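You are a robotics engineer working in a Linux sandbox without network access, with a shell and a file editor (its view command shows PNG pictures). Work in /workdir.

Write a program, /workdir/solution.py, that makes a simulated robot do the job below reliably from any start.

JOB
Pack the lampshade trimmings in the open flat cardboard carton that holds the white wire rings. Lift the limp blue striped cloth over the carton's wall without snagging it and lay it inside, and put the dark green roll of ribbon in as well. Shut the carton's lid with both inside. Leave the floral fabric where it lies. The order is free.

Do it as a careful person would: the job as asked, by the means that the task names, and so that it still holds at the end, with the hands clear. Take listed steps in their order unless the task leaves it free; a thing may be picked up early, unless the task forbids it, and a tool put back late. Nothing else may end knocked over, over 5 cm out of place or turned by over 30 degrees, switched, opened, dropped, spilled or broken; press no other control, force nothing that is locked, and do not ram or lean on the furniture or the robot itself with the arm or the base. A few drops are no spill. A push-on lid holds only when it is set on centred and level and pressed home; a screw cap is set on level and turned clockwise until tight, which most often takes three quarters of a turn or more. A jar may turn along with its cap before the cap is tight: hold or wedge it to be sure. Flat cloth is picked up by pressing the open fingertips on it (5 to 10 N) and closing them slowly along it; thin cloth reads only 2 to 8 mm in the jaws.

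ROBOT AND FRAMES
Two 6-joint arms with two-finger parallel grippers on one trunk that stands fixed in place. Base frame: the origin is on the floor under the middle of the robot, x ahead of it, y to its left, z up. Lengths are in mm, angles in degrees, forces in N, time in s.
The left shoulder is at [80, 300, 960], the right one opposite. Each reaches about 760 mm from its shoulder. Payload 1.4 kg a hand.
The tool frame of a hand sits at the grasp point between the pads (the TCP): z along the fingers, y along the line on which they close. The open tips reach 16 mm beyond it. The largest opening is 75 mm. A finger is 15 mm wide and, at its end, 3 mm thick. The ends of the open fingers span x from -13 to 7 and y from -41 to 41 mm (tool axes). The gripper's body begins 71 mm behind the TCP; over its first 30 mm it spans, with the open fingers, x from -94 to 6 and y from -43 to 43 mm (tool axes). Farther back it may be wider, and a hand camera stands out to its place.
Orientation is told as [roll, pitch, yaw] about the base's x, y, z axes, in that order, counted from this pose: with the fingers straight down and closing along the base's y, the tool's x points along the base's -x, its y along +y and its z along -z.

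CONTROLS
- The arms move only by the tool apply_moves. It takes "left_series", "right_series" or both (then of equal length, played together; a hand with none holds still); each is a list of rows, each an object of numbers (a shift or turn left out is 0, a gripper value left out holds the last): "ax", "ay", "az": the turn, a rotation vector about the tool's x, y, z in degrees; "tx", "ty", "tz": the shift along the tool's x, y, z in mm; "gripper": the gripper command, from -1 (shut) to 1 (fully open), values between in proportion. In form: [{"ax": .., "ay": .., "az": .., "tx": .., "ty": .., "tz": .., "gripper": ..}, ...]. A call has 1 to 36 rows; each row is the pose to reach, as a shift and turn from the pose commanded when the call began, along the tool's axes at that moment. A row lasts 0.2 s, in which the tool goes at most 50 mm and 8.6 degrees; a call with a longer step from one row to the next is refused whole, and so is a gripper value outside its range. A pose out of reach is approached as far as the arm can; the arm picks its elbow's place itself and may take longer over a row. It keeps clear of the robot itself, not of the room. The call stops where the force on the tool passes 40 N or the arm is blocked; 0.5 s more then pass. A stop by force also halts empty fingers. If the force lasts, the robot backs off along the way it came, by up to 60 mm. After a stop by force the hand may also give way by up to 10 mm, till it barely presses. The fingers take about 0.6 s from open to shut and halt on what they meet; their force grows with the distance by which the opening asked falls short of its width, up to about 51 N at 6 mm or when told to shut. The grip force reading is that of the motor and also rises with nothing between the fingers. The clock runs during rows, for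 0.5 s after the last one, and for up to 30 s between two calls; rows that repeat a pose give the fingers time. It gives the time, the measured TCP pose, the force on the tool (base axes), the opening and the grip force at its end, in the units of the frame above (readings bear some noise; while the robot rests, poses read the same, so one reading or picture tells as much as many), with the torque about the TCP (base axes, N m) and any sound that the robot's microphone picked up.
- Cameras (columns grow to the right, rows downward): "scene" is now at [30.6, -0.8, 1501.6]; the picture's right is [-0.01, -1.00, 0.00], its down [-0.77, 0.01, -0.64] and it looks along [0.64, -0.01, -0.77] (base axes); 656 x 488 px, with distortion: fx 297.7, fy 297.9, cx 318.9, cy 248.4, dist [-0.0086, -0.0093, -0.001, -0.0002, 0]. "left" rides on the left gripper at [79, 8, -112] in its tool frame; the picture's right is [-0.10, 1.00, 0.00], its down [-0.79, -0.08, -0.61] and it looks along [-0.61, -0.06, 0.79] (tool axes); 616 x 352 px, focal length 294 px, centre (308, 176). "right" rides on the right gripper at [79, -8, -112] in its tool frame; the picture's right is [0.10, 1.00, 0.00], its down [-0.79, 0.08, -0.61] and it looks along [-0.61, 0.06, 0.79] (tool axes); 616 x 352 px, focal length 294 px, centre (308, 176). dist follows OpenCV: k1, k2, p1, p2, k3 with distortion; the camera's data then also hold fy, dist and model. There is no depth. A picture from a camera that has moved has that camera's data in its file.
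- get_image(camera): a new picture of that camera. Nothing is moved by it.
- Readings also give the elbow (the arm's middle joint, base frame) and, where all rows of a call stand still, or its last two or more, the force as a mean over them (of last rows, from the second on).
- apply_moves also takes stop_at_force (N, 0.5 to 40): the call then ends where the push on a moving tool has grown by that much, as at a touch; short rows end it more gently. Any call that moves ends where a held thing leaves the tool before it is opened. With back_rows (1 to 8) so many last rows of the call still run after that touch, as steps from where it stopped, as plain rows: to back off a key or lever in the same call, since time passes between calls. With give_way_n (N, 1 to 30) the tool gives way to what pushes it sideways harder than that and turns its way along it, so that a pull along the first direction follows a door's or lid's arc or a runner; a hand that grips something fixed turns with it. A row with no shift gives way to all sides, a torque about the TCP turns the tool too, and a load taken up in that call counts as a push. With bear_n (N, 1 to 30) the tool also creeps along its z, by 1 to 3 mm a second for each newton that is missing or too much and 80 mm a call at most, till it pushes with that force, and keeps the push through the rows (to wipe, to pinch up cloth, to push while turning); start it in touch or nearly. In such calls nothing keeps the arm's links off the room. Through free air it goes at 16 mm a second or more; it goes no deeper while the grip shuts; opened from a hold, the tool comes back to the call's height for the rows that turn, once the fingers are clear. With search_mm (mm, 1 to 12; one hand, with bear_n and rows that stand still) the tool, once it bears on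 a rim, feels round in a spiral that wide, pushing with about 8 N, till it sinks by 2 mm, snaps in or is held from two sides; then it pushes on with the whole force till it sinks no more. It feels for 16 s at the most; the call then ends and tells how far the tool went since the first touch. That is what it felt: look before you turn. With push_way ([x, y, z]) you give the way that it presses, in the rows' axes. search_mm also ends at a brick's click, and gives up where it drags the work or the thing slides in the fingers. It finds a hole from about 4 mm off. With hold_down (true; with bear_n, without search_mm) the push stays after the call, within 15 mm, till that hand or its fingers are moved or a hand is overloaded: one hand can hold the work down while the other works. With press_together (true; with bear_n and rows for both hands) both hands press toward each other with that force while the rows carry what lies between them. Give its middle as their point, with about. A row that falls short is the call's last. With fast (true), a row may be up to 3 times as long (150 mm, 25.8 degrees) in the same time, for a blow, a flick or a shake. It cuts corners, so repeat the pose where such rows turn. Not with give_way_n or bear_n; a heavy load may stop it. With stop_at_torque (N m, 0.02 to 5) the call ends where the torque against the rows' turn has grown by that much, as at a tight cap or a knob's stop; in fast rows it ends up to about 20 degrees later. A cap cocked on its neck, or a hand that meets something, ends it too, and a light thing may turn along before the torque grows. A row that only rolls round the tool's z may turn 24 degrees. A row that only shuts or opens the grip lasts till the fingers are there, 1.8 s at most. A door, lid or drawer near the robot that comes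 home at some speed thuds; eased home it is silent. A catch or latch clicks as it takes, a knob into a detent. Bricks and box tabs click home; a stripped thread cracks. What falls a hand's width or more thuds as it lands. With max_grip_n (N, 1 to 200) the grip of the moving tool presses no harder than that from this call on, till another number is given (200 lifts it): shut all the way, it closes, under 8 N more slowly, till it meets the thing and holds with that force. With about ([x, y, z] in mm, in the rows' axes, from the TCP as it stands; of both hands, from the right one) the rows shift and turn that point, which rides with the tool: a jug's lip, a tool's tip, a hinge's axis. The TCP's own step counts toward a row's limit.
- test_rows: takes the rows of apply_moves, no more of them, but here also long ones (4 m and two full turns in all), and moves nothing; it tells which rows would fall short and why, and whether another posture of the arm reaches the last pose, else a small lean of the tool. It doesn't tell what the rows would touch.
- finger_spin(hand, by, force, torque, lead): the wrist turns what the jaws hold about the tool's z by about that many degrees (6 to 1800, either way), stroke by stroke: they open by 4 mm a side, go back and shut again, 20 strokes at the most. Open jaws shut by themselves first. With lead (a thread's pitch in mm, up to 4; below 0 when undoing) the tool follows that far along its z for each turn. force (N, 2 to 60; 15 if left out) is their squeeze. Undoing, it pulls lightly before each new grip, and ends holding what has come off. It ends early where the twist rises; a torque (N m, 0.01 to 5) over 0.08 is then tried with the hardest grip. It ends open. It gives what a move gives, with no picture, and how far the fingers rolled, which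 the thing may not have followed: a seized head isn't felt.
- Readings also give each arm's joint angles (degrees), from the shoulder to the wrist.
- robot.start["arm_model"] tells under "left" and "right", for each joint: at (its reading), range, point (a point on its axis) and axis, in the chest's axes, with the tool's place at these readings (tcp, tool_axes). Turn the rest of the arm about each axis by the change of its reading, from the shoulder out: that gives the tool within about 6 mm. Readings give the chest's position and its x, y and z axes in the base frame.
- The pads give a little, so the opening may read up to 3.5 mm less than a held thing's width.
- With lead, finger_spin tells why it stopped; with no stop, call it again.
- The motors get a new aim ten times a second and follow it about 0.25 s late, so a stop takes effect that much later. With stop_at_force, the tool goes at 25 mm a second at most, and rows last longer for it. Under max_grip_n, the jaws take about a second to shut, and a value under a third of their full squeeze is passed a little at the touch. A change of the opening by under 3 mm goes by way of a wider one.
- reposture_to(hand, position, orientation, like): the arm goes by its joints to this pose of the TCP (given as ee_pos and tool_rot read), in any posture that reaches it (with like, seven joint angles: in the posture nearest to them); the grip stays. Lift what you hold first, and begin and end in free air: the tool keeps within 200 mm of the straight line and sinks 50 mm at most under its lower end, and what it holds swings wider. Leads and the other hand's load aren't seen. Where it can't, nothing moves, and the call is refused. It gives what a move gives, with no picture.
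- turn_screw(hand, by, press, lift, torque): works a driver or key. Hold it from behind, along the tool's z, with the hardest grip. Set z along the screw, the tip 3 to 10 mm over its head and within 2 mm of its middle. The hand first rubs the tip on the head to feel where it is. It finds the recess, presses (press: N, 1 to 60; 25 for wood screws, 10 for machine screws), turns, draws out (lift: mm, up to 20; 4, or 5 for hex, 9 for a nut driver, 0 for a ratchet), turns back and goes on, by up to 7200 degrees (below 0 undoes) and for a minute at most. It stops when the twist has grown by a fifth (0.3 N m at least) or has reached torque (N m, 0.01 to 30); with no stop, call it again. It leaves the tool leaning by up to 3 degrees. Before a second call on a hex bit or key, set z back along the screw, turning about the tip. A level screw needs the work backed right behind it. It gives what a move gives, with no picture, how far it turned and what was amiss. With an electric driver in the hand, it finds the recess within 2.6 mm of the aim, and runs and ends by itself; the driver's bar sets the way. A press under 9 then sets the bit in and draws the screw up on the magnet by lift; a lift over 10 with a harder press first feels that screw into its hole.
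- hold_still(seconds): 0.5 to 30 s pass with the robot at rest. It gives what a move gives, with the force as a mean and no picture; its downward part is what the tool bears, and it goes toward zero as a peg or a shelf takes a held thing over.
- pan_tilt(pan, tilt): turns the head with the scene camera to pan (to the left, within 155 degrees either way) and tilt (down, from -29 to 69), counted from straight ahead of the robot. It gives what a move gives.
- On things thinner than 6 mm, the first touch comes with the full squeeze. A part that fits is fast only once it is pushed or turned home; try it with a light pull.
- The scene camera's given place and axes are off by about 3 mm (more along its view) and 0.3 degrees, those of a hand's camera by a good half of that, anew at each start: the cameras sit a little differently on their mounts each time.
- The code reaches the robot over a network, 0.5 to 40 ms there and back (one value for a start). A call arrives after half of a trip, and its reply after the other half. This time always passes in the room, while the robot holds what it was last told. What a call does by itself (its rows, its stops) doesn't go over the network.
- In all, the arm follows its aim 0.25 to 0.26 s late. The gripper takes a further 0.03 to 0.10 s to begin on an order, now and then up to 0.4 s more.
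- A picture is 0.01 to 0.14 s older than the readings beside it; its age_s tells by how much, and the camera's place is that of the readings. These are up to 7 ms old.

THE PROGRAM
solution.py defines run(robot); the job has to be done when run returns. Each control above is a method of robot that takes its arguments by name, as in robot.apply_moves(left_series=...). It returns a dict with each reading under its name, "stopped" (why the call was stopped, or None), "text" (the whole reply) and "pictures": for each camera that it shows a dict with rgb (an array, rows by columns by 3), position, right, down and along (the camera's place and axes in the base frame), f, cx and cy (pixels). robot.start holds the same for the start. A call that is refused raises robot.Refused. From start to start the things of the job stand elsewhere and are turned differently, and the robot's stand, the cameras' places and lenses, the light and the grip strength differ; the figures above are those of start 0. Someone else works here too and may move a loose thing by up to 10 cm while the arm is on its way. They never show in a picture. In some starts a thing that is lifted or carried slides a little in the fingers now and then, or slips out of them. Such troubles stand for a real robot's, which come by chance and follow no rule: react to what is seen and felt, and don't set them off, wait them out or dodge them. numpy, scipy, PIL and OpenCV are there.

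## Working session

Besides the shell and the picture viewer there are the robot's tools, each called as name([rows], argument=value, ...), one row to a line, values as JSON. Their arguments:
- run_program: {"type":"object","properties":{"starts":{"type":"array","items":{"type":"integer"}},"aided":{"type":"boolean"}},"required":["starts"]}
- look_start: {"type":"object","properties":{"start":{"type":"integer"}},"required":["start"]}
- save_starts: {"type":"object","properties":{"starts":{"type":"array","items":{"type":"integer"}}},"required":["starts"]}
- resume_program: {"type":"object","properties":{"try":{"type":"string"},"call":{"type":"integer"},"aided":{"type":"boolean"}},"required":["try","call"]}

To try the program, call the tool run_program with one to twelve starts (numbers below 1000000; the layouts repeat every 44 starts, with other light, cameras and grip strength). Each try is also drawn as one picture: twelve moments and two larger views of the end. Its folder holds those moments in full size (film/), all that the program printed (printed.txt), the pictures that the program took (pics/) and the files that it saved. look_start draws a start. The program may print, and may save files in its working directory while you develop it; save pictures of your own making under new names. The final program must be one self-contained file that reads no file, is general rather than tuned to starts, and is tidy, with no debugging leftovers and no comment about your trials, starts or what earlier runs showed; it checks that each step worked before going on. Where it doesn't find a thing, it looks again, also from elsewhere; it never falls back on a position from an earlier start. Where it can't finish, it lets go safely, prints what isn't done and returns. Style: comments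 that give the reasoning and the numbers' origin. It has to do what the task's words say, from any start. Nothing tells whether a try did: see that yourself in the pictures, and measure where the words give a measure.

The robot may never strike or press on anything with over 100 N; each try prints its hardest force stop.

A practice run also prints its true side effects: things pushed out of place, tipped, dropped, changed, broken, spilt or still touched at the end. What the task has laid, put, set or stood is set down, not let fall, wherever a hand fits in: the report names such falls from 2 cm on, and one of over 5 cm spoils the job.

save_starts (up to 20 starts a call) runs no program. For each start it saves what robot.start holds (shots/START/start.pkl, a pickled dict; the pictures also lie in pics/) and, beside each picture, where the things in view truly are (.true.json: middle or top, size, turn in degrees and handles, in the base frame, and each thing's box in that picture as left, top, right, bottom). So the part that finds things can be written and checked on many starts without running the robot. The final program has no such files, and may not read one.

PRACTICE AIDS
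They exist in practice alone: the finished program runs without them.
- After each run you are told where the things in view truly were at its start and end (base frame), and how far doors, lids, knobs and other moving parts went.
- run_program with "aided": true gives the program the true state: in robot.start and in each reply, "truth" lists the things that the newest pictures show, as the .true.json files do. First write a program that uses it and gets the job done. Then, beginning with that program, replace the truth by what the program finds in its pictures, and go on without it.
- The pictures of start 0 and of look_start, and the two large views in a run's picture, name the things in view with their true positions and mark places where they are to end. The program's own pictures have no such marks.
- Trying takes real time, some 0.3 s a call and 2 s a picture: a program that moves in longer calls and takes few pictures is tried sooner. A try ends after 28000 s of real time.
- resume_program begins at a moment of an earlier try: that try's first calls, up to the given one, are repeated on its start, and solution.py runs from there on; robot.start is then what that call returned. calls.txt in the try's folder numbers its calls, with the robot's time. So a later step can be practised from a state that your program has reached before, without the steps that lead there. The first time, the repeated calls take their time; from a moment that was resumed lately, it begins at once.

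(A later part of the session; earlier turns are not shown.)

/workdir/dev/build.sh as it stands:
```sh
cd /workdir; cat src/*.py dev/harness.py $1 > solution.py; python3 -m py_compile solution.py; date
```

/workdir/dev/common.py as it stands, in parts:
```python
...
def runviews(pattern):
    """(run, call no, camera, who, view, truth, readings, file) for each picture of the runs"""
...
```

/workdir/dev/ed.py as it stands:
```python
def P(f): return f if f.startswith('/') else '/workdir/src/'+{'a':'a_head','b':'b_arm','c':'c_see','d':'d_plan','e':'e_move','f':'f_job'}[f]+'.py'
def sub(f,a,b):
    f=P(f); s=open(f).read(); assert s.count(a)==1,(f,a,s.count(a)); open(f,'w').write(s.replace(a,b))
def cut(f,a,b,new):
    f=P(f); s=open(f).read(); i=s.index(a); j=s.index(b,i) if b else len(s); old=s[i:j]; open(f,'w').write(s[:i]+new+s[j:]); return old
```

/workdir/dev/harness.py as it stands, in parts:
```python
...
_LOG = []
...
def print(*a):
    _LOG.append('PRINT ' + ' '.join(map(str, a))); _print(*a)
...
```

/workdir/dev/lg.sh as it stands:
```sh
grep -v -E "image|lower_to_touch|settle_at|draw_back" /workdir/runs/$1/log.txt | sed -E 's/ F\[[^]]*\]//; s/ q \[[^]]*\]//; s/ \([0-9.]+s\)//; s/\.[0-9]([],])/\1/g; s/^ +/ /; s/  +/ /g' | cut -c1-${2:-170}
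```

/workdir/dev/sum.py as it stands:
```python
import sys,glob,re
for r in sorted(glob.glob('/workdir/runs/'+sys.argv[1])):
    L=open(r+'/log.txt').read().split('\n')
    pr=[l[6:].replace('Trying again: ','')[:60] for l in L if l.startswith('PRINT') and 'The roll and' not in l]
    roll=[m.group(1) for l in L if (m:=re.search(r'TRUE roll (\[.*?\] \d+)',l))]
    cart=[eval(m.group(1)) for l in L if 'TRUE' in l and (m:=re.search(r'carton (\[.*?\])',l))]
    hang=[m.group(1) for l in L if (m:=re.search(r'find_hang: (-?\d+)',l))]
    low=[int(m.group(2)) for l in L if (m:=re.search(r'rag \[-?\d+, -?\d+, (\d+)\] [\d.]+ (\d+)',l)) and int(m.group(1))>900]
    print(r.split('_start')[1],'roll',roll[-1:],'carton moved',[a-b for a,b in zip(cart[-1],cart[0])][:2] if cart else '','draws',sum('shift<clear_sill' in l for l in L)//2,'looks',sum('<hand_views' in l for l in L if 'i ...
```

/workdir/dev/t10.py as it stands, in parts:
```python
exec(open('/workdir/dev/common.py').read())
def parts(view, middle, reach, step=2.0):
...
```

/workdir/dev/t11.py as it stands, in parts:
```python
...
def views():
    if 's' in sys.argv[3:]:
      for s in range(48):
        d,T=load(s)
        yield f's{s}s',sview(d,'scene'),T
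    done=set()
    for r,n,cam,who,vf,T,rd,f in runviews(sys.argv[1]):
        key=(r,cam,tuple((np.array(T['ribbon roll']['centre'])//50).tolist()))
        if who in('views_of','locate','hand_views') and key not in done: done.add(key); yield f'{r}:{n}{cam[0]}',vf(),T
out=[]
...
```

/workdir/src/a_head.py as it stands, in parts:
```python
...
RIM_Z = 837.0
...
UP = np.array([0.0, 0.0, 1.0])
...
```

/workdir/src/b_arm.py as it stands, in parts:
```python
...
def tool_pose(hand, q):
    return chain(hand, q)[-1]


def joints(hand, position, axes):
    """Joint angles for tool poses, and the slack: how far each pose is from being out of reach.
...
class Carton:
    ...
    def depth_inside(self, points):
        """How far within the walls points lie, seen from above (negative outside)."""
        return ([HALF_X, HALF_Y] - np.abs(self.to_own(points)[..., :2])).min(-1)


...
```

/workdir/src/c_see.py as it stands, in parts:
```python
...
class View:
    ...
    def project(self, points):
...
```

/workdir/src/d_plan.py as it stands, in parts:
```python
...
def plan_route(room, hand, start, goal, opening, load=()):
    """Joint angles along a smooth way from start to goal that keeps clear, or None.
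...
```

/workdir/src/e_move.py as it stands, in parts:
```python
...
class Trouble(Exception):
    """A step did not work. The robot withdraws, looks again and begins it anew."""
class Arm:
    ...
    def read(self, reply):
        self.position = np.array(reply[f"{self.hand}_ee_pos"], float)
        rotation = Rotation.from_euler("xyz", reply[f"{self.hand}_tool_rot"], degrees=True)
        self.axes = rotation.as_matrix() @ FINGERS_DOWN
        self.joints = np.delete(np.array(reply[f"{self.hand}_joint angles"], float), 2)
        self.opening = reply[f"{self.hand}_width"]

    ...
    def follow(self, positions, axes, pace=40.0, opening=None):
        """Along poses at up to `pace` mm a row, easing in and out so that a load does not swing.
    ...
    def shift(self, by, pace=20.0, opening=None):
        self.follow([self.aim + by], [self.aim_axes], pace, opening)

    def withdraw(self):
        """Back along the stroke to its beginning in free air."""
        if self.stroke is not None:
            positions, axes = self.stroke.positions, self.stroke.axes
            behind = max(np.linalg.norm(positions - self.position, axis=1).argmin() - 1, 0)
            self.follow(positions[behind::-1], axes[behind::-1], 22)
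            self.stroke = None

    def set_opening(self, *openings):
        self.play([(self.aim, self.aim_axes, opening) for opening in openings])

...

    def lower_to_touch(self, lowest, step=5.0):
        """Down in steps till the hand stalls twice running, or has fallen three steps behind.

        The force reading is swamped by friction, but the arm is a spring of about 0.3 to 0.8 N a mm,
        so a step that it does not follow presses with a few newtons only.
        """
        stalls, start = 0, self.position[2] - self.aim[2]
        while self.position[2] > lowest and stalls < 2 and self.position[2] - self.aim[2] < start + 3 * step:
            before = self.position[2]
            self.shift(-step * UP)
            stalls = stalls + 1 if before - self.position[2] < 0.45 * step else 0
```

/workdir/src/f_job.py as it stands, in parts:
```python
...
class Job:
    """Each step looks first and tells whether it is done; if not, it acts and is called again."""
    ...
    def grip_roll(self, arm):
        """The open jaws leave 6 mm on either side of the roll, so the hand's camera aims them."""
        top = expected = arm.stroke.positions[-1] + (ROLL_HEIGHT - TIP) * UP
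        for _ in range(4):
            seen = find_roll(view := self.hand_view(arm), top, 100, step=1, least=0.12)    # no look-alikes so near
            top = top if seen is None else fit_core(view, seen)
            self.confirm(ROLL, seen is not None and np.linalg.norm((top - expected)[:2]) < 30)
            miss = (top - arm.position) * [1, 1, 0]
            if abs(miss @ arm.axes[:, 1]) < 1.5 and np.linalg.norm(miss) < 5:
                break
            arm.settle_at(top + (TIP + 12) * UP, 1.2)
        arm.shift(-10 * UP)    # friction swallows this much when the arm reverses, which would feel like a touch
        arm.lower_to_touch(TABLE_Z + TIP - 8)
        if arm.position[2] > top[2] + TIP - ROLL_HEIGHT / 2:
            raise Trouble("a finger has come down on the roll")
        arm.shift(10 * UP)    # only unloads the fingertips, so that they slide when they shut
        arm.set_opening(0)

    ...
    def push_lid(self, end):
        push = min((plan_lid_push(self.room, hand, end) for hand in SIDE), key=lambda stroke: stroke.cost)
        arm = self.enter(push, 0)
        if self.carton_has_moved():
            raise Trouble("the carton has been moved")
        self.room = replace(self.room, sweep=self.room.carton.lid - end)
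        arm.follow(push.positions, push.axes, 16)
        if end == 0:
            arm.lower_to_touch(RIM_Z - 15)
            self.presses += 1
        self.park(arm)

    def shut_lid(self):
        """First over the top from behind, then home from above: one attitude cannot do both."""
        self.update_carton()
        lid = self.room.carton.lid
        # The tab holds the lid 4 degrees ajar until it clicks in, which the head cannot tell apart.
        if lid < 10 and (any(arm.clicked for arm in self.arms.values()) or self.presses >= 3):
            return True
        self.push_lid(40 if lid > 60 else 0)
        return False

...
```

```bash
cd /workdir; python3 dev/sum.py '017*' | cut -c1-200; grep -n -m1 -B26 "PRINT Trying" runs/017_start69/log.txt | cut -c1-150 | grep -v image; grep -A14 "fit_core" runs/017_start69/log.txt | tail -32 | cut -c1-130| grep -v image
```

```text
69 roll ['[477, -102, 782] 9'] carton moved [-7, 14] draws 1 looks 0 hang ['133'] low 927 click 1 ['a finger has come down on the roll']
70 roll ['[546, 4, 777] 0'] carton moved [-1, 0] draws 0 looks 0 hang ['118'] low 935 click 1 []
72 roll ['[639, -111, 777] 0'] carton moved [0, 1] draws 0 looks 2 hang ['111', '0'] low 931 click 1 []
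73 roll ['[542, -104, 781] 6'] carton moved [2, -2] draws 0 looks 0 hang ['108'] low 943 click 1 ['the ribbon roll is no longer where it was']
74 roll ['[516, -49, 781] 6'] carton moved [-10, 11] draws 1 looks 0 hang ['80'] low 949 click 1 []
77 roll ['[533, -126, 780] 5'] carton moved [3, 1] draws 0 looks 0 hang ['0', '0'] low 929 click 1 []
78 roll ['[516, 81, 780] 4'] carton moved [8, -5] draws 0 looks 0 hang ['0'] low 922 click 1 []
81 roll ['[499, -130, 781] 7'] carton moved [-1, 2] draws 1 looks 0 hang ['105'] low 934 click 1 []
82 roll ['[447, -76, 782] 8'] carton moved [0, 0] draws 0 looks 0 hang ['102'] low 940 click 1 []
85 roll ['[532, -109, 781] 7'] carton moved [-7, 9] draws 1 looks 0 hang ['71'] low 965 click 1 []
86 roll ['[490, -119, 782] 7'] carton moved [0, 0] draws 0 looks 0 hang ['109'] low 967 click 1 []
87 roll ['[577, -26, 777] 0'] carton moved [-1, 1] draws 0 looks 0 hang ['82'] low 935 click 1 []
13-      fit_carton: carton 562 -111 yaw -57.6 lid 104.0 (1.6s)
15-      find_roll: [328.0, 114.0, 801.0] (0.2s)
16-      plan_pick: left cost 0.0 end [328. 114. 788.] lean 0 q [ 35.  34. 106.  40.  90.  -0.] (0.7s)
17-      plan_pick: left cost 1.6 end [328. 114. 788.] lean 25 q [ 35.  17. 135.   3.  90.   0.] (0.7s)
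18-      plan_pick: right cost 1.1 end [328. 114. 788.] lean 14 q [57. 55. 67. 43. 89. -4.] (0.6s)
19-      plan_pick: right cost 1.6 end [328. 114. 788.] lean 25 q [57. 46. 86. 23. 90.  0.] (0.5s)
20-      plan_put: left cost 14.3 end [500. -78. 779.] lean 26 q [ 41.  68.  46.  40.  86. -15.] (0.3s)
21-      plan_put: left cost 2.8 end [503. -85. 780.] lean 29 q [ 40.  68.  47.  38.  82. -16.] (0.3s)
22-      plan_put: right cost 0.3 end [ 484. -130.  780.] lean 13 q [ 22.  49.  80.  38.  87. -10.] (0.3s)
23-      plan_put: right cost 0.9 end [ 490. -128.  779.] lean 22 q [ 21.  43.  93.  22.  85. -10.] (0.3s)
24-9 t=21.2 travel<enter r [294.2, 56.6, 916.0] F[-4.1, -8.3, -2.6] w 74.7 g 0.1  
25-10 t=22.7 pick_up<pack r [326.3, 111.1, 846.3] F[-6.3, -10.1, 0.3] w 74.7 g 0.1  
27-      find_roll: [322.0, 108.0, 801.0] (0.0s)
28-      fit_core: [319.7, 103.6, 809.1] (0.1s)
29-12 t=23.6 shift<settle_at r [319.5, 102.7, 825.3] F[5.6, 9.1, -0.7] w 74.7 g 0.1  
30-13 t=24.3 shift<settle_at r [320.0, 104.2, 835.3] F[0.8, -2.1, -1.6] w 74.7 g 0.1  
32-      find_roll: [320.7, 103.6, 809.1] (0.0s)
33-      fit_core: [320.2, 104.1, 809.1] (0.1s)
34-15 t=25.1 shift<grip_roll r [320.7, 106.8, 831.3] F[6.7, 10.7, 0.0] w 74.7 g 0.1  
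35-16 t=25.9 shift<lower_to_touch r [319.9, 105.4, 826.9] F[5.1, 8.0, 0.0] w 74.7 g 0.1  
36-17 t=26.6 shift<lower_to_touch r [320.0, 105.8, 824.6] F[1.3, 2.7, 2.8] w 74.7 g 0.1  
37-18 t=27.3 shift<lower_to_touch r [321.5, 107.1, 822.8] F[1.4, 2.9, 1.2] w 74.7 g 0.0  
38-19 t=28.0 shift<lower_to_touch r [322.3, 108.5, 821.8] F[2.7, 3.3, 1.5] w 74.7 g 0.1  
39:PRINT Trying again: a finger has come down on the roll
18 t=27.3 shift<lower_to_touch r [321.5, 107.1, 822.8] F[1.4, 2.9, 1.2] w 74.7 g 0.0  
19 t=28.0 shift<lower_to_touch r [322.3, 108.5, 821.8] F[2.7, 3.3, 1.5] w 74.7 g 0.1  
PRINT Trying again: a finger has come down on the roll
20 t=30.0 withdraw<travel r [298.8, 63.1, 909.7] F[4.3, 8.2, 0.8] w 74.7 g 0.1  
21 t=32.7 travel<park r [228.6, -300.0, 958.7] F[3.9, 1.0, 2.5] w 0.0 g 41.1  
      fit_carton: carton 562 -111 yaw -57.6 lid 104.0 (1.8s)
      find_roll: [328.0, 114.0, 801.0] (0.3s)
      plan_pick: left cost 0.0 end [328. 114. 788.] lean 0 q [ 35.  34. 106.  40.  90.  -0.] (0.9s)
      plan_pick: left cost 1.6 end [328. 114. 788.] lean 25 q [ 35.  17. 135.   3.  90.   0.] (0.9s)
--
      fit_core: [319.3, 104.0, 809.1] (0.0s)
27 t=45.1 shift<settle_at r [319.0, 103.4, 823.9] F[5.7, 6.8, -1.0] w 74.5 g 0.1  
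28 t=45.8 shift<settle_at r [320.1, 104.4, 837.0] F[1.2, -0.9, -2.3] w 74.5 g 0.0  
      find_roll: [320.3, 103.0, 809.1] (0.0s)
      fit_core: [319.8, 103.5, 809.1] (0.0s)
30 t=46.6 shift<grip_roll r [321.5, 107.1, 835.3] F[-0.7, -2.0, 0.3] w 74.5 g 0.1  
31 t=47.4 shift<lower_to_touch r [321.7, 107.4, 832.7] F[2.1, 2.2, 2.2] w 74.5 g 0.1  
32 t=48.1 shift<lower_to_touch r [321.5, 107.2, 828.8] F[1.1, 1.9, -0.1] w 74.5 g 0.0  
33 t=48.8 shift<lower_to_touch r [322.2, 108.1, 826.7] F[0.6, 0.7, 0.5] w 74.5 g 0.0  
34 t=49.5 shift<lower_to_touch r [323.0, 109.4, 824.2] F[-0.8, -0.1, 1.2] w 74.5 g 0.1  
35 t=50.3 shift<lower_to_touch r [322.6, 109.2, 820.3] F[0.5, -0.5, 1.5] w 74.5 g 0.0  
36 t=51.0 shift<lower_to_touch r [322.5, 109.4, 815.0] F[1.3, 1.0, 1.7] w 74.5 g 0.1  
37 t=51.7 shift<lower_to_touch r [322.5, 109.9, 809.7] F[-0.2, -0.8, 1.6] w 74.5 g 0.1  
38 t=52.5 shift<lower_to_touch r [322.4, 109.8, 804.8] F[2.3, 1.1, 2.3] w 74.5 g 0.0  
39 t=53.2 shift<lower_to_touch r [322.2, 109.8, 800.1] F[1.4, 2.1, 1.9] w 74.5 g 0.1  
40 t=53.9 shift<lower_to_touch r [322.7, 110.2, 795.2] F[0.1, -0.2, 2.0] w 74.5 g 0.1  
41 t=54.6 shift<lower_to_touch r [322.7, 110.5, 792.1] F[1.6, 2.4, 3.3] w 74.5 g 0.0  
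42 t=55.4 shift<lower_to_touch r [322.9, 110.6, 791.6] F[-0.1, 0.3, 5.9] w 74.3 g 0.1  
43 t=56.1 shift<grip_roll r [322.9, 110.7, 792.3] F[-0.7, -1.4, 1.6] w 74.5 g 0.0  
```

```bash
cd /workdir/dev && python3 - <<'E'
from ed import *
sub('f','''        arm.shift(-10 * UP)    # friction swallows this much when the arm reverses, which would feel like a touch
''','')
cut('e','    def lower_to_touch',None,'''    def lag(self):
        return self.position[2] - self.aim[2]

    def lower_to_touch(self, lowest, step=5.0):
        """Down in steps till the hand stalls twice running, or has fallen three more steps behind.

        The force reading is swamped by friction, but the arm is a spring of about 0.3 to 0.8 N a mm,
        so a step that it does not follow presses with a few newtons only. Friction alone also stalls
        it where it reverses, but never holds it two steps above its aim.
        """
        stalls, most = 0, max(self.lag(), step) + 3 * step
        while self.position[2] > lowest and self.lag() < (most if stalls < 2 else 2 * step):
            before = self.position[2]
            self.shift(-step * UP)
            stalls = stalls + 1 if before - self.position[2] < 0.45 * step else 0


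''')
E
cd ..; sh dev/build.sh; sh dev/lg.sh 017_start78 | sed -n '/plan_lid_push/,$p' | sed -E 's/TRUE.*carton/TRUE carton/' | head -30; grep -A8 "push_lid<shut_lid" runs/017_start78/log.txt | tail -9 | cut -c1-150
```

```text
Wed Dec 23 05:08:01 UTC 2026
 plan_lid_push: left cost 2.8 end [541. 85. 973.] lean 74
 plan_lid_push: right cost 226083.2 end [512. 136. 925.] lean 109
65 t=105.4 travel<enter l [695, 296, 1002] w 0.0 g 45.0 
 fit_carton: carton 580 63 yaw -36.4 lid 105.0
67 t=111.5 push_lid<shut_lid l [543, 86, 974] w 0.0 g 44.7 
 TRUE carton [573, 64, 798] 0 ; lid 40.2
68 t=115.0 withdraw<travel l [694, 292, 1006] w 0.0 g 44.7 
 TRUE carton [573, 64, 798] 0 ; lid 39.7
69 t=118.3 travel<park l [263, 430, 971] w 0.0 g 44.2 
 fit_carton: carton 580 63 yaw -36.8 lid 40.0
 plan_lid_push: left cost 2.1 end [506. 33. 853.] lean 43
 plan_lid_push: right cost 8.9 end [479. 33. 856.] lean 20
71 t=124.3 travel<enter l [569, 114, 1032] w 0.0 g 44.1 
 fit_carton: carton 580 62 yaw -36.8 lid 40.0
73 t=129.4 push_lid<shut_lid l [515, 30, 876] w 0.0 g 44.3 ['heard: click']
 TRUE carton [577, 61, 798] 0 ; lid -0.0
 TRUE carton [579, 60, 798] 0 ; lid -0.0
 TRUE carton [582, 58, 798] 0 ; lid -0.0
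76 t=133.9 withdraw<travel l [568, 111, 1031] w 0.0 g 44.8 
 TRUE carton [581, 59, 798] 0 ; lid -0.0
77 t=137.1 travel<park l [262, 430, 970] w 0.0 g 44.3 
 fit_carton: carton 588 54 yaw -36.0 lid -0.5
PRINT The roll and the cloth are in the carton, and its lid is shut.
73 t=129.4 push_lid<shut_lid l [515.5, 30.2, 876.9] F[0.3, 0.3, 5.9] w 0.0 g 44.3  ['heard: click']
         TRUE roll [511, 84, 780] 4 ; rag [587, 85, 784] 818.0 766.0; carton [577, 61, 798] 0 ; lid -0.0
74 t=130.2 shift<lower_to_touch l [517.4, 28.4, 876.5] F[-0.8, 1.0, 6.8] w 0.0 g 44.5  
         TRUE roll [514, 82, 780] 4 ; rag [589, 83, 784] 818.0 766.0; carton [579, 60, 798] 0 ; lid -0.0
75 t=130.9 shift<lower_to_touch l [519.8, 26.8, 876.5] F[-3.2, 2.0, 7.9] w 0.0 g 44.8  
         TRUE roll [516, 80, 780] 4 ; rag [592, 82, 784] 818.0 766.0; carton [582, 58, 798] 0 ; lid -0.0
76 t=133.9 withdraw<travel l [568.3, 111.6, 1031.7] F[-12.2, 4.6, -6.5] w 0.0 g 44.8  
         TRUE roll [516, 81, 780] 4 ; rag [591, 82, 783] 818.0 766.0; carton [581, 59, 798] 0 ; lid -0.0
77 t=137.1 travel<park l [262.5, 430.0, 970.8] F[2.7, 1.1, 1.5] w 0.0 g 44.3  
```

```bash
cd /workdir/dev && python3 - <<'E'
from ed import *
sub('f','''        arm.follow(push.positions, push.axes, 16)
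        if end == 0:
            arm.lower_to_touch(RIM_Z - 15)
            self.presses += 1
''','''        arm.clicked = False
        arm.follow(push.positions, push.axes, 16)
        if end == 0 and not arm.clicked:
            arm.lower_to_touch(RIM_Z - 15)
            self.presses += 1
''')
sub('f','''        if lid < 10 and (any(arm.clicked for arm in self.arms.values()) or self.presses >= 3):
            return True
''','''        if lid < 10 and any(arm.clicked for arm in self.arms.values()):
            return True
        if lid < 10 and self.presses >= 3:    # each may slide the carton by 10 mm
            print("The lid is down, but its tab was not heard to click.")
            return True
''')
E
cat > drop.py <<'E'

# fault injection (development only): open the fingers part of the way through the first carry of each thing
_travel = Job.travel
_done = set()
def _t(self, arm, goal, opening=None):
    if self.held and self.held[0].name not in _done:
        _done.add(self.held[0].name)
        arm.withdraw()
        way = plan_route(self.room, arm.hand, joints(arm.hand, arm.aim, arm.aim_axes)[0], goal, arm.opening, self.held[0].load)
        P, A = tool_pose(arm.hand, way)
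        d = self.room.carton.depth_inside(P)
        want = np.random.default_rng(int(abs(arm.position.sum()) * 10)).uniform(-45, 15)
        k = max(int((d > want).argmax()), 2)
        arm.follow(P[:k], A[:k], 30)
        _LOG.append(f'INJECT drop at depth {d[k]:.0f}')
        arm.set_opening(75, 75, 75); arm.set_opening(0)
        raise Trouble('injected slip')
    _travel(self, arm, goal, opening)
Job.travel = _t
E
cd ..; sh dev/build.sh dev/drop.py
```

```text
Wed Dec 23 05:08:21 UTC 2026
```

run_program(starts=[46,47,58,59,63,87], aided=true)

```text
start 46: the program ran to its end; ended at 225 s after 117 calls; force stops 0; side effects: green braid was dropped, not set down; ribbon roll was let fall 15 cm into its place; picture: runs/018_start46/film.png
truly, at the start (base frame, mm): ribbon roll middle [223.0, 127.0, 786.0], turned 126.0 degrees; ring carton middle [556.0, -25.0, 798.0], turned 142.0 degrees; striped rag middle [413.0, 204.0, 788.0], its own corners [[357.0, 187.0, 773.0], [364.0, 160.0, 798.0], [472.0, 116.0, 782.0], [369.0, 216.0, 782.0]], 27% lying open; ring carton lid middle [451.0, -161.0, 972.0], turned to 105.1 degrees (shut 0.0, open 120.0); iron rest middle [495.0, 368.0, 779.0], turned 135.0 degrees; wool pressing mat middle [276.0, 347.0, 766.0], turned -45.0 degrees; floral fabric piece middle [180.0, 387.0, 773.0], its own corners [[-43.0, 411.0, 772.0], [207.0, 186.0, 772.0], [381.0, 357.0, 780.0], [133.0, 581.0, 772.0]], 100% lying open; iron dial middle [699.0, 192.0, 807.0], turned to 0.0 degrees (shut 0.0, open 240.0); craft iron middle [688.0, 204.0, 817.0], turned 132.0 degrees; wire ring middle [548.0, -22.0, 768.0], turned 4.0 degrees; small spray bottle middle [629.0, 601.0, 872.0], turned -25.0 degrees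; wire ring middle [563.0, -27.0, 765.0], turned -38.0 degrees
truly, at the end (base frame, mm): ribbon roll middle [552.0, 105.0, 795.0], turned 52.0 degrees; ring carton middle [557.0, -25.0, 798.0], turned 142.0 degrees; striped rag middle [413.0, 204.0, 788.0], its own corners [[357.0, 187.0, 773.0], [364.0, 160.0, 798.0], [472.0, 116.0, 782.0], [369.0, 216.0, 782.0]], 27% lying open; ring carton lid middle [450.0, -161.0, 972.0], turned to 105.3 degrees (shut 0.0, open 120.0); floral fabric piece middle [180.0, 387.0, 773.0], its own corners [[-43.0, 411.0, 772.0], [207.0, 186.0, 772.0], [381.0, 357.0, 780.0], [133.0, 581.0, 772.0]], 100% lying open; wool pressing mat middle [276.0, 347.0, 766.0], turned -45.0 degrees; iron rest middle [495.0, 368.0, 779.0], turned 135.0 degrees; small spray bottle middle [629.0, 601.0, 872.0], turned -25.0 degrees
truly, parts that move: ring carton lid turns from 0 (shut) to 120 (open) degrees: 105.1 at the start, 105.1 to 105.3 on the way, 105.3 at the end; iron dial turns from 0 (shut) to 240 (open) degrees: 0 at the start, 0 to 0 on the way, 0 at the end; small spray bottle trigger turns from 0 (shut) to 20 (open) degrees: -0 at the start, -0 to -0 on the way, -0 at the end
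Trying again: injected slip
Trying again: the ribbon roll is not in sight
Trying again: no hand can bring the ribbon roll to the carton
Trying again: the ribbon roll is not in sight
Trying again: the ribbon roll is not in sight
Trying again: the ribbon roll is not in sight
Trying again: the ribbon roll is not in sight
Trying again: the ribbon roll is not in sight
Trying again: no hand can bring the ribbon roll to the carton
Trying again: the ribbon roll is not in sight
Not done: put the ribbon roll in, lay the striped cloth in, make room for the lid, shut the lid

start 47: the program ran to its end; ended at 351 s after 177 calls; force stops 0; side effects: none; picture: runs/018_start47/film.png
truly, at the start (base frame, mm): ribbon roll middle [327.0, 64.0, 786.0], turned -153.0 degrees; ring carton middle [516.0, -49.0, 798.0], turned -45.0 degrees; striped rag middle [413.0, 204.0, 788.0], its own corners [[357.0, 187.0, 773.0], [363.0, 160.0, 798.0], [472.0, 116.0, 782.0], [369.0, 216.0, 782.0]], 27% lying open; ring carton lid middle [638.0, 73.0, 972.0], turned to 105.0 degrees (shut 0.0, open 120.0); iron rest middle [495.0, 368.0, 779.0], turned 135.0 degrees; wool pressing mat middle [276.0, 347.0, 766.0], turned -45.0 degrees; floral fabric piece middle [180.0, 387.0, 773.0], its own corners [[-43.0, 411.0, 772.0], [207.0, 186.0, 772.0], [381.0, 357.0, 780.0], [133.0, 581.0, 772.0]], 100% lying open; iron dial middle [699.0, 192.0, 807.0], turned to 0.0 degrees (shut 0.0, open 240.0); craft iron middle [688.0, 204.0, 817.0], turned 132.0 degrees; wire ring middle [511.0, -47.0, 765.0], turned 135.0 degrees; wire ring middle [522.0, -52.0, 768.0], turned 175.0 degrees; small spray bottle middle [629.0, 601.0, 872.0], turned -25.0 degrees
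truly, at the end (base frame, mm): ribbon roll middle [510.0, -30.0, 777.0], turned -83.0 degrees; ring carton middle [521.0, -54.0, 798.0], turned -41.0 degrees; striped rag middle [476.0, -53.0, 794.0], its own corners [[466.0, -51.0, 764.0], [444.0, -115.0, 776.0], [579.0, -47.0, 788.0], [443.0, -76.0, 764.0]], 24% lying open; ring carton lid middle [517.0, -58.0, 838.0], turned to -0.0 degrees (shut 0.0, open 120.0); floral fabric piece middle [180.0, 387.0, 773.0], its own corners [[-43.0, 411.0, 772.0], [208.0, 186.0, 772.0], [381.0, 357.0, 780.0], [132.0, 581.0, 772.0]], 100% lying open; wool pressing mat middle [276.0, 347.0, 766.0], turned -45.0 degrees; iron rest middle [495.0, 368.0, 779.0], turned 135.0 degrees; small spray bottle trigger middle [602.0, 614.0, 940.0], turned to -0.0 degrees (shut 0.0, open 20.0); small spray bottle middle [629.0, 601.0, 872.0], turned -25.0 degrees; wire ring middle [531.0, -65.0, 765.0], turned 139.0 degrees; wire ring middle [536.0, -67.0, 768.0], turned 175.0 degrees
truly, parts that move: ring carton lid turns from 0 (shut) to 120 (open) degrees: 105 at the start, -0 to 109.4 on the way, -0 at the end; iron dial turns from 0 (shut) to 240 (open) degrees: 0 at the start, 0 to 0 on the way, 0 at the end; small spray bottle trigger turns from 0 (shut) to 20 (open) degrees: -0 at the start, -0 to -0 on the way, -0 at the end
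Trying again: injected slip
Trying again: injected slip
Trying again: the striped cloth is no longer where it was
Trying again: the striped cloth is not in the left hand
Trying again: the striped cloth is not in the left hand
Trying again: the striped cloth is not in the left hand
Trying again: the striped cloth is not in the left hand
Trying again: the striped cloth is not in the left hand
Trying again: the cloth hangs too low to clear the wall
The roll and the cloth are in the carton, and its lid is shut.

start 58: the program ran to its end; ended at 190 s after 114 calls; force stops 0; side effects: none; picture: runs/018_start58/film.png
truly, at the start (base frame, mm): ribbon roll middle [399.0, 46.0, 786.0], turned 145.0 degrees; ring carton middle [569.0, -85.0, 798.0], turned 126.0 degrees; striped rag middle [483.0, 204.0, 788.0], its own corners [[428.0, 187.0, 773.0], [434.0, 160.0, 798.0], [543.0, 116.0, 782.0], [440.0, 216.0, 782.0]], 27% lying open; ring carton lid middle [429.0, -187.0, 972.0], turned to 105.1 degrees (shut 0.0, open 120.0); wool pressing mat middle [346.0, 347.0, 766.0], turned -45.0 degrees; floral fabric piece middle [250.0, 387.0, 773.0], its own corners [[28.0, 411.0, 772.0], [278.0, 186.0, 772.0], [451.0, 357.0, 780.0], [203.0, 581.0, 772.0]], 100% lying open; iron rest middle [566.0, 368.0, 779.0], turned 135.0 degrees; wire ring middle [561.0, -80.0, 768.0], turned -12.0 degrees; wire ring middle [574.0, -88.0, 765.0], turned -54.0 degrees; iron dial middle [771.0, 191.0, 807.0], turned to 0.0 degrees (shut 0.0, open 240.0); craft iron middle [760.0, 203.0, 817.0], turned 132.0 degrees; small spray bottle middle [700.0, 601.0, 872.0], turned -25.0 degrees
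truly, at the end (base frame, mm): ribbon roll middle [512.0, -36.0, 780.0], turned -46.0 degrees; ring carton middle [569.0, -85.0, 798.0], turned 126.0 degrees; striped rag middle [585.0, 82.0, 811.0], its own corners [[586.0, 140.0, 761.0], [523.0, 72.0, 791.0], [570.0, -8.0, 767.0], [572.0, 118.0, 788.0]], 21% lying open; ring carton lid middle [429.0, -187.0, 972.0], turned to 105.2 degrees (shut 0.0, open 120.0); floral fabric piece middle [250.0, 387.0, 773.0], its own corners [[28.0, 411.0, 772.0], [278.0, 186.0, 772.0], [451.0, 357.0, 780.0], [203.0, 581.0, 772.0]], 100% lying open; wool pressing mat middle [346.0, 347.0, 766.0], turned -45.0 degrees; iron rest middle [566.0, 368.0, 779.0], turned 135.0 degrees; wire ring middle [561.0, -80.0, 768.0], turned -12.0 degrees
truly, parts that move: ring carton lid turns from 0 (shut) to 120 (open) degrees: 105.1 at the start, 105.1 to 105.2 on the way, 105.2 at the end; iron dial turns from 0 (shut) to 240 (open) degrees: 0 at the start, 0 to 0 on the way, 0 at the end; small spray bottle trigger turns from 0 (shut) to 20 (open) degrees: -0 at the start, -0 to -0 on the way, -0 at the end
Trying again: the ribbon roll is no longer where it was
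Trying again: injected slip
Trying again: injected slip
Trying again: no hand can bring the striped cloth to the carton
Trying again: no hand can bring the striped cloth to the carton
Trying again: no hand can bring the striped cloth to the carton
Trying again: no hand can bring the striped cloth to the carton
Trying again: no hand can bring the striped cloth to the carton
Trying again: no hand can bring the striped cloth to the carton
Trying again: no hand can bring the striped cloth to the carton
Trying again: no hand can bring the striped cloth to the carton
Trying again: no hand can bring the striped cloth to the carton
Not done: lay the striped cloth in, make room for the lid, shut the lid

start 59: the program ran to its end; ended at 225 s after 132 calls; force stops 0; side effects: green braid was dropped, not set down; ribbon roll was let fall 9 cm into its place; picture: runs/018_start59/film.png
truly, at the start (base frame, mm): ribbon roll middle [284.0, 36.0, 786.0], turned -170.0 degrees; ring carton middle [582.0, -66.0, 798.0], turned -55.0 degrees; striped rag middle [448.0, 169.0, 788.0], its own corners [[392.0, 151.0, 773.0], [399.0, 125.0, 798.0], [507.0, 81.0, 782.0], [405.0, 181.0, 782.0]], 27% lying open; ring carton lid middle [723.0, 34.0, 972.0], turned to 105.1 degrees (shut 0.0, open 120.0); wool pressing mat middle [311.0, 311.0, 766.0], turned -45.0 degrees; iron rest middle [530.0, 332.0, 779.0], turned 135.0 degrees; floral fabric piece middle [215.0, 352.0, 773.0], its own corners [[-8.0, 376.0, 772.0], [243.0, 150.0, 772.0], [416.0, 321.0, 780.0], [168.0, 546.0, 772.0]], 100% lying open; wire ring middle [590.0, -71.0, 768.0], turned 167.0 degrees; wire ring middle [577.0, -62.0, 765.0], turned 125.0 degrees; iron dial middle [734.0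, 157.0, 807.0], turned to 0.0 degrees (shut 0.0, open 240.0); small spray bottle middle [665.0, 566.0, 872.0], turned -25.0 degrees; craft iron middle [723.0, 169.0, 817.0], turned 132.0 degrees
truly, at the end (base frame, mm): ribbon roll middle [418.0, 1.0, 803.0], turned -147.0 degrees; ring carton middle [582.0, -66.0, 798.0], turned -55.0 degrees; striped rag middle [448.0, 169.0, 788.0], its own corners [[392.0, 151.0, 773.0], [399.0, 125.0, 798.0], [507.0, 81.0, 782.0], [405.0, 181.0, 782.0]], 27% lying open; ring carton lid middle [723.0, 34.0, 972.0], turned to 105.1 degrees (shut 0.0, open 120.0); floral fabric piece middle [215.0, 352.0, 773.0], its own corners [[-8.0, 376.0, 772.0], [243.0, 150.0, 772.0], [416.0, 321.0, 780.0], [168.0, 546.0, 772.0]], 100% lying open; wool pressing mat middle [311.0, 311.0, 766.0], turned -45.0 degrees; iron rest middle [530.0, 332.0, 779.0], turned 135.0 degrees; stiffener bottle middle [-37.0, 659.0, 844.0], turned -70.0 degrees; small spray bottle trigger middle [637.0, 579.0, 940.0], turned to -0.0 degrees (shut 0.0, open 20.0); small spray bottle middle [665.0, 566.0, 872.0], turned -25.0 degrees
truly, parts that move: ring carton lid turns from 0 (shut) to 120 (open) degrees: 105.1 at the start, 105.1 to 105.1 on the way, 105.1 at the end; iron dial turns from 0 (shut) to 240 (open) degrees: 0 at the start, 0 to 0 on the way, 0 at the end; small spray bottle trigger turns from 0 (shut) to 20 (open) degrees: -0 at the start, -0 to -0 on the way, -0 at the end
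Trying again: the ribbon roll is no longer where it was
Trying again: injected slip
Trying again: the ribbon roll is not in sight
Trying again: the ribbon roll is not in sight
Trying again: the ribbon roll is not in sight
Trying again: the ribbon roll is not in sight
Trying again: the ribbon roll is not in sight
Trying again: the ribbon roll is not in sight
Trying again: the ribbon roll is not in sight
Trying again: the ribbon roll is not in sight
Not done: put the ribbon roll in, lay the striped cloth in, make room for the lid, shut the lid

start 63: the program ran to its end; ended at 245 s after 133 calls; force stops 0; side effects: none; picture: runs/018_start63/film.png
truly, at the start (base frame, mm): ribbon roll middle [223.0, 120.0, 786.0], turned -108.0 degrees; ring carton middle [554.0, 9.0, 798.0], turned -51.0 degrees; striped rag middle [377.0, 240.0, 788.0], its own corners [[322.0, 222.0, 773.0], [328.0, 195.0, 798.0], [437.0, 151.0, 782.0], [334.0, 251.0, 782.0]], 27% lying open; ring carton lid middle [688.0, 118.0, 972.0], turned to 105.1 degrees (shut 0.0, open 120.0); iron rest middle [460.0, 403.0, 779.0], turned 135.0 degrees; wool pressing mat middle [240.0, 382.0, 766.0], turned -45.0 degrees; iron dial middle [663.0, 227.0, 807.0], turned to 0.0 degrees (shut 0.0, open 240.0); craft iron middle [652.0, 240.0, 817.0], turned 132.0 degrees; floral fabric piece middle [144.0, 422.0, 773.0], its own corners [[-78.0, 447.0, 772.0], [172.0, 221.0, 772.0], [345.0, 392.0, 780.0], [97.0, 617.0, 772.0]], 100% lying open; wire ring middle [548.0, 12.0, 765.0], turned 129.0 degrees; wire ring middle [562.0, 4.0, 768.0], turned 171.0 degrees; small spray bottle middle [594.0, 636.0, 872.0], turned -25.0 degrees
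truly, at the end (base frame, mm): ribbon roll middle [596.0, -44.0, 779.0], turned -16.0 degrees; ring carton middle [557.0, 8.0, 798.0], turned -52.0 degrees; striped rag middle [559.0, -4.0, 783.0], its own corners [[564.0, 46.0, 772.0], [526.0, -10.0, 764.0], [558.0, -96.0, 771.0], [541.0, 63.0, 778.0]], 24% lying open; ring carton lid middle [553.0, 4.0, 838.0], turned to -0.0 degrees (shut 0.0, open 120.0); wool pressing mat middle [240.0, 382.0, 766.0], turned -45.0 degrees; floral fabric piece middle [144.0, 422.0, 773.0], its own corners [[-78.0, 447.0, 772.0], [172.0, 221.0, 772.0], [345.0, 392.0, 780.0], [97.0, 617.0, 772.0]], 100% lying open; iron rest middle [460.0, 403.0, 779.0], turned 135.0 degrees; small spray bottle trigger middle [566.0, 649.0, 940.0], turned to -0.0 degrees (shut 0.0, open 20.0); small spray bottle middle [594.0, 636.0, 872.0], turned -25.0 degrees
truly, parts that move: ring carton lid turns from 0 (shut) to 120 (open) degrees: 105.1 at the start, -0 to 106.1 on the way, -0 at the end; iron dial turns from 0 (shut) to 240 (open) degrees: 0 at the start, 0 to 0 on the way, 0 at the end; small spray bottle trigger turns from 0 (shut) to 20 (open) degrees: -0 at the start, -0 to -0 on the way, -0 at the end
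Trying again: injected slip
Trying again: injected slip
The roll and the cloth are in the carton, and its lid is shut.

start 87: the program ran to its end; ended at 382 s after 281 calls; force stops 0; side effects: none; picture: runs/018_start87/film.png
truly, at the start (base frame, mm): ribbon roll middle [320.0, 132.0, 786.0], turned -86.0 degrees; ring carton middle [629.0, -52.0, 798.0], turned 137.0 degrees; striped rag middle [483.0, 204.0, 788.0], its own corners [[428.0, 187.0, 773.0], [434.0, 160.0, 798.0], [543.0, 116.0, 782.0], [440.0, 216.0, 782.0]], 27% lying open; ring carton lid middle [511.0, -178.0, 972.0], turned to 105.1 degrees (shut 0.0, open 120.0); wool pressing mat middle [346.0, 347.0, 766.0], turned -45.0 degrees; floral fabric piece middle [250.0, 387.0, 773.0], its own corners [[28.0, 411.0, 772.0], [278.0, 186.0, 772.0], [451.0, 357.0, 780.0], [203.0, 581.0, 772.0]], 100% lying open; iron rest middle [566.0, 368.0, 779.0], turned 135.0 degrees; wire ring middle [620.0, -48.0, 768.0], turned -1.0 degrees; wire ring middle [634.0, -54.0, 765.0], turned -43.0 degrees; iron dial middle [769.0, 192.0, 807.0], turned to 0.0 degrees (shut 0.0, open 240.0); craft iron middle [758.0, 204.0, 817.0], turned 132.0 degrees; small spray bottle trigger middle [672.0, 614.0, 940.0], turned to -0.0 degrees (shut 0.0, open 20.0); small spray bottle middle [700.0, 601.0, 872.0], turned -25.0 degrees
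truly, at the end (base frame, mm): ribbon roll middle [532.0, 31.0, 774.0], turned -116.0 degrees; ring carton middle [635.0, -90.0, 798.0], turned 129.0 degrees; striped rag middle [475.0, 216.0, 787.0], its own corners [[420.0, 192.0, 773.0], [407.0, 198.0, 790.0], [532.0, 121.0, 785.0], [446.0, 256.0, 774.0]], 29% lying open; ring carton lid middle [505.0, -197.0, 973.0], turned to 103.0 degrees (shut 0.0, open 120.0); floral fabric piece middle [245.0, 395.0, 773.0], its own corners [[23.0, 422.0, 772.0], [270.0, 193.0, 772.0], [446.0, 362.0, 780.0], [200.0, 590.0, 772.0]], 100% lying open; wool pressing mat middle [340.0, 353.0, 766.0], turned -46.0 degrees
truly, parts that move: ring carton lid turns from 0 (shut) to 120 (open) degrees: 105.1 at the start, 100.3 to 105.1 on the way, 103 at the end; iron dial turns from 0 (shut) to 240 (open) degrees: 0 at the start, 0 to 0 on the way, 0 at the end; small spray bottle trigger turns from 0 (shut) to 20 (open) degrees: -0 at the start, -0 to -0 on the way, -0 at the end
Trying again: injected slip
Trying again: the ribbon roll is no longer where it was
Trying again: a finger has come down on the roll
Trying again: a finger has come down on the roll
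Trying again: the ribbon roll has met something on its way down
Trying again: the ribbon roll is no longer where it was
Trying again: a finger has come down on the roll
Trying again: a finger has come down on the roll
Trying again: the ribbon roll has met something on its way down
Not done: put the ribbon roll in, lay the striped cloth in, make room for the lid, shut the lid
```

```bash
cd /workdir; sh dev/lg.sh 018_start87 140 | sed -n '/INJECT/,$p' | sed -E 's/ rag \[[^;]*;//' | grep -v -E "cost [0-9]{3,}|fit_carton|travel<park|withdraw<travel" | head -78
```

```text
INJECT drop at depth -31
32 t=51.5 set_opening<_t l [483, 26, 920] w 75.1 g 0.1 
 TRUE roll [497, 36, 794] 52 ; carton [629, -52, 798] 0 ; lid 105.1
33 t=52.6 set_opening<_t l [484, 25, 921] w 0.0 g 41.4 
PRINT Trying again: injected slip
34 t=53.8 set_opening<release l [484, 25, 921] w 75.1 g 0.1 
35 t=57.1 travel<_t l [262, 430, 971] w 0.0 g 43.3 
 find_roll: [496, 44, 801]
 plan_pick: left cost 8.1 end [496. 44. 788.] lean 38
 plan_pick: left cost 3.2 end [496. 44. 788.] lean 38
 plan_pick: right cost 21.5 end [496. 44. 788.] lean 38
 plan_pick: right cost 16.5 end [496. 44. 788.] lean 38
 plan_put: left cost 8.1 end [581. -38. 780.] lean 37
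 plan_put: left cost 7.8 end [579. -39. 779.] lean 36
38 t=68.0 travel<_t l [407, 127, 917] w 75.1 g 0.1 
39 t=69.9 pick_up<pack l [495, 45, 845] w 75.1 g 0.0 
 find_roll: [517, -5, 801]
 fit_core: [517, -3, 800]
PRINT Trying again: the ribbon roll is no longer where it was
42 t=75.0 travel<_t l [259, 428, 967] w 0.0 g 43.7 
 find_roll: [496, 44, 801]
 plan_pick: left cost 8.1 end [496. 44. 788.] lean 38
 plan_pick: left cost 3.2 end [496. 44. 788.] lean 38
 plan_pick: right cost 21.5 end [496. 44. 788.] lean 38
 plan_pick: right cost 16.5 end [496. 44. 788.] lean 38
 plan_put: left cost 8.1 end [581. -38. 780.] lean 37
 plan_put: left cost 7.8 end [579. -39. 779.] lean 36
45 t=85.3 travel<_t l [407, 127, 917] w 75.1 g 0.1 
46 t=87.3 pick_up<pack l [494, 45, 846] w 75.1 g 0.0 
 find_roll: [576, -51, 801]
 fit_core: [579, -56, 799]
 TRUE roll [510, 23, 774] 0 ; carton [640, -86, 799] 0 ; lid 100.3
 find_roll: [512, 12, 799]
 fit_core: [514, 9, 796]
 TRUE roll [510, 23, 774] 0 ; carton [640, -86, 799] 0 ; lid 100.4
 find_roll: [507, 10, 796]
 fit_core: [505, 13, 800]
 TRUE roll [475, 2, 774] 0 ; carton [635, -90, 799] 0 ; lid 102.7
 TRUE roll [475, 2, 774] 0 ; carton [635, -90, 798] 0 ; lid 102.7
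 find_roll: None
 TRUE roll [479, 11, 778] 7 ; carton [635, -90, 798] 0 ; lid 102.8
 TRUE roll [494, 26, 774] 0 ; carton [635, -90, 798] 0 ; lid 102.8
PRINT Trying again: a finger has come down on the roll
66 t=109.2 travel<_t l [199, 523, 1022] w 0.0 g 43.1 
 find_roll: [490, 26, 801]
 plan_pick: left cost 4.6 end [490. 26. 788.] lean 27
 plan_pick: left cost 1.9 end [490. 26. 788.] lean 31
 plan_pick: right cost 10.6 end [490. 26. 788.] lean 38
 plan_pick: right cost 5.5 end [490. 26. 788.] lean 40
 plan_put: left cost 19.6 end [589. -74. 779.] lean 42
 plan_put: left cost 18.1 end [588. -75. 779.] lean 42
69 t=119.5 travel<_t l [355, 192, 966] w 74.8 g 0.1 
70 t=121.2 pick_up<pack l [426, 123, 897] w 74.8 g 0.1 
 find_roll: [494, 9, 801]
 fit_core: [479, 27, 815]
 find_roll: [477, 30, 815]
 fit_core: [481, 26, 811]
PRINT Trying again: a finger has come down on the roll
79 t=132.8 travel<_t l [199, 524, 1022] w 0.0 g 43.7 
 find_roll: [492, 26, 801]
 plan_pick: left cost 4.6 end [492. 26. 788.] lean 27
 plan_pick: left cost 1.9 end [492. 26. 788.] lean 31
 plan_pick: right cost 11.0 end [492. 26. 788.] lean 39
 plan_pick: right cost 5.7 end [492. 26. 788.] lean 40
 plan_put: left cost 19.6 end [589. -74. 779.] lean 42
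 plan_put: left cost 18.2 end [588. -74. 779.] lean 42
82 t=141.1 travel<_t l [361, 194, 965] w 74.8 g 0.0 
83 t=142.8 pick_up<pack l [428, 123, 897] w 74.8 g 0.0 
 find_roll: [493, 9, 801]
 fit_core: [479, 28, 815]
 find_roll: [478, 31, 815]
 fit_core: [484, 25, 809]
 find_roll: [483, 26, 809]
 fit_core: [485, 23, 807]
106 t=159.5 shift<grip_roll l [486, 23, 787] w 74.8 g 0.1 
107 t=160.9 set_opening<grip_roll l [486, 22, 787] w 64.9 g 56.6 
 TRUE roll [496, 27, 775] 0 ; carton [635, -90, 798] 0 ; lid 102.8
108 t=163.9 withdraw<pick_up l [429, 123, 951] w 64.9 g 56.2 
```

```bash
cd /workdir; sh dev/lg.sh 018_start47 140 | awk '/INJECT/{n++} n>=2' | sed -E 's/ roll \[[^;]*;//' | grep -v -E "cost [0-9]{3,}|fit_carton|travel<park|withdraw<travel|plan_put|travel<enter" | head -50;  sh dev/lg.sh 018_start58 140 | awk '/INJECT/{n++} n>=2' | sed -E 's/ roll \[[^;]*;//' | head -16
```

```text
INJECT drop at depth 12
50 t=87.3 set_opening<_t l [453, 64, 1039] w 74.9 g 0.1 
 TRUE rag [443, 43, 810] 851.0 765.0; carton [516, -49, 798] 0 ; lid 105.1
51 t=88.4 set_opening<_t l [454, 63, 1040] w 0.0 g 39.1 
PRINT Trying again: injected slip
52 t=89.5 set_opening<release l [454, 63, 1040] w 49.5 g 0.1 
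53 t=92.5 travel<_t l [263, 430, 970] w 0.0 g 35.6 
 find_cloth: (1747, 3) mean [444. 50. 792.]
 judge_cloth: [472, 22, 792], False
 plan_pick: left cost 1.2 end [472. 22. 779.] lean 10
 plan_pick: right cost 11.4 end [472. 22. 779.] lean 20
56 t=101.5 travel<_t l [431, 59, 908] w 74.9 g 0.1 
57 t=103.0 pick_up<pack l [468, 24, 838] w 74.9 g 0.1 
 find_cloth: (657, 3) mean [435. 31. 792.]
PRINT Trying again: the striped cloth is no longer where it was
 TRUE rag [443, 43, 811] 850.0 771.0; carton [516, -49, 798] 0 ; lid 105.1
60 t=109.1 travel<_t l [262, 432, 968] w 0.0 g 25.5 
 find_cloth: (1858, 3) mean [446. 48. 792.]
 judge_cloth: [472, 22, 792], False
 plan_pick: left cost 1.2 end [472. 22. 779.] lean 10
 plan_pick: right cost 11.4 end [472. 22. 779.] lean 20
63 t=117.2 travel<_t l [433, 60, 906] w 74.9 g 0.2 
64 t=118.7 pick_up<pack l [468, 23, 838] w 74.9 g 0.0 
 find_cloth: (1027, 3) mean [450. 32. 792.]
66 t=120.3 grip_cloth<pick_up l [473, 20, 808] w 74.9 g 0.1 
 TRUE rag [443, 43, 811] 850.0 765.0; carton [516, -50, 798] 0 ; lid 105.1
69 t=123.8 set_opening<grip_cloth l [467, 2, 806] w 0.0 g 36.0 
 TRUE rag [444, 43, 811] 850.0 771.0; carton [517, -49, 798] 0 ; lid 105.3
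PRINT Trying again: the striped cloth is not in the left hand
70 t=125.0 set_opening<release l [469, 0, 807] w 49.2 g 0.1 
 TRUE rag [447, 44, 811] 850.0 771.0; carton [517, -49, 798] 0 ; lid 105.3
 TRUE rag [448, 47, 811] 850.0 767.0; carton [517, -49, 798] 0 ; lid 105.3
72 t=132.8 travel<_t l [262, 432, 971] w 0.0 g 32.0 
 find_cloth: (1947, 3) mean [448. 48. 792.]
 judge_cloth: [476, 22, 792], False
 plan_pick: left cost 1.3 end [476. 22. 779.] lean 10
 plan_pick: right cost 12.5 end [476. 22. 779.] lean 20
75 t=142.1 travel<_t l [432, 60, 908] w 74.6 g 0.0 
76 t=143.8 pick_up<pack l [473, 25, 837] w 74.6 g 0.0 
 find_cloth: (1133, 3) mean [448. 17. 792.]
78 t=145.4 grip_cloth<pick_up l [478, 21, 806] w 74.6 g 0.1 
 TRUE rag [448, 47, 811] 850.0 767.0; carton [517, -49, 798] 0 ; lid 105.4
81 t=149.0 set_opening<grip_cloth l [484, 15, 806] w 0.0 g 39.4 
 TRUE rag [449, 46, 811] 850.0 766.0; carton [518, -50, 798] 0 ; lid 105.5
PRINT Trying again: the striped cloth is not in the left hand
82 t=150.1 set_opening<release l [493, 22, 806] w 49.8 g 0.1 
 TRUE rag [449, 45, 811] 850.0 766.0; carton [518, -50, 798] 0 ; lid 105.6
 TRUE rag [449, 45, 811] 850.0 766.0; carton [518, -50, 798] 0 ; lid 105.6
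84 t=157.8 travel<_t l [262, 432, 970] w 0.0 g 34.7 
 find_cloth: (1892, 3) mean [448. 50. 792.]
INJECT drop at depth 4
93 t=153.8 set_opening<_t l [576, 83, 1036] w 75.0 g 0.0 
 TRUE rag [585, 82, 811] 849.0 761.0; carton [569, -85, 798] 0 ; lid 105.1
94 t=154.9 set_opening<_t l [576, 83, 1035] w 0.0 g 38.7 
 TRUE rag [585, 82, 811] 849.0 761.0; carton [569, -85, 798] 0 ; lid 105.2
PRINT Trying again: injected slip
95 t=156.1 set_opening<release l [576, 83, 1033] w 49.8 g 0.1 
96 t=159.7 travel<_t l [262, 430, 969] w 0.0 g 38.5 
 fit_carton: carton 566 -80 yaw 127.2 lid 105.5
 find_cloth: (2507, 3) mean [606. 89. 792.]
 judge_cloth: [648, 118, 792], False
 plan_pick: left cost 32058.2 end [648. 118. 788.] lean 40
 plan_pick: right cost 824564.0 end [648. 118. 788.] lean 40
PRINT Trying again: no hand can bring the striped cloth to the carton
 fit_carton: carton 566 -80 yaw 127.2 lid 105.5
 find_cloth: (2535, 3) mean [605. 90. 792.]
```

```bash
cd /workdir/dev; python3 - <<'E'
exec(open('/workdir/dev/common.py').read())
tiles=[]
for pat in ('018_start46','018_start59','018_start87'):
    row=[]; seen=[]
    inj=min(int(l.split()[0]) for l in open(f'/workdir/runs/{pat}/log.txt') if 'set_opening<_t' in l)
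    for r,n,cam,who,v,T,rd,f in runviews(pat):
        if n>inj and who in('locate','hand_views','grip_roll') and len(row)<4 and seen.count(cam)<2 and not (cam=='scene' and cam in seen):
            seen.append(cam); view=v(); t=np.array(T['ribbon roll']['centre'],float); k=100 if cam=='scene' else 200
            im=cv2.resize(cv2.getRectSubPix(view.rgb.astype(np.uint8),(k,k),tuple(view.project(t)))[:,:,::-1],(300,300),interpolation=cv2.INTER_CUBIC); cv2.putText(im,f'{r}:{n}{cam}',(2,12),0,.4,(0,255,255)); row.append(im)
    tiles.append(np.hstack(row+[row[0]*0]*(4-len(row))))
cv2.imwrite('z.jpg',np.vstack(tiles),[1,92])
E
```

```text
(no output)
```

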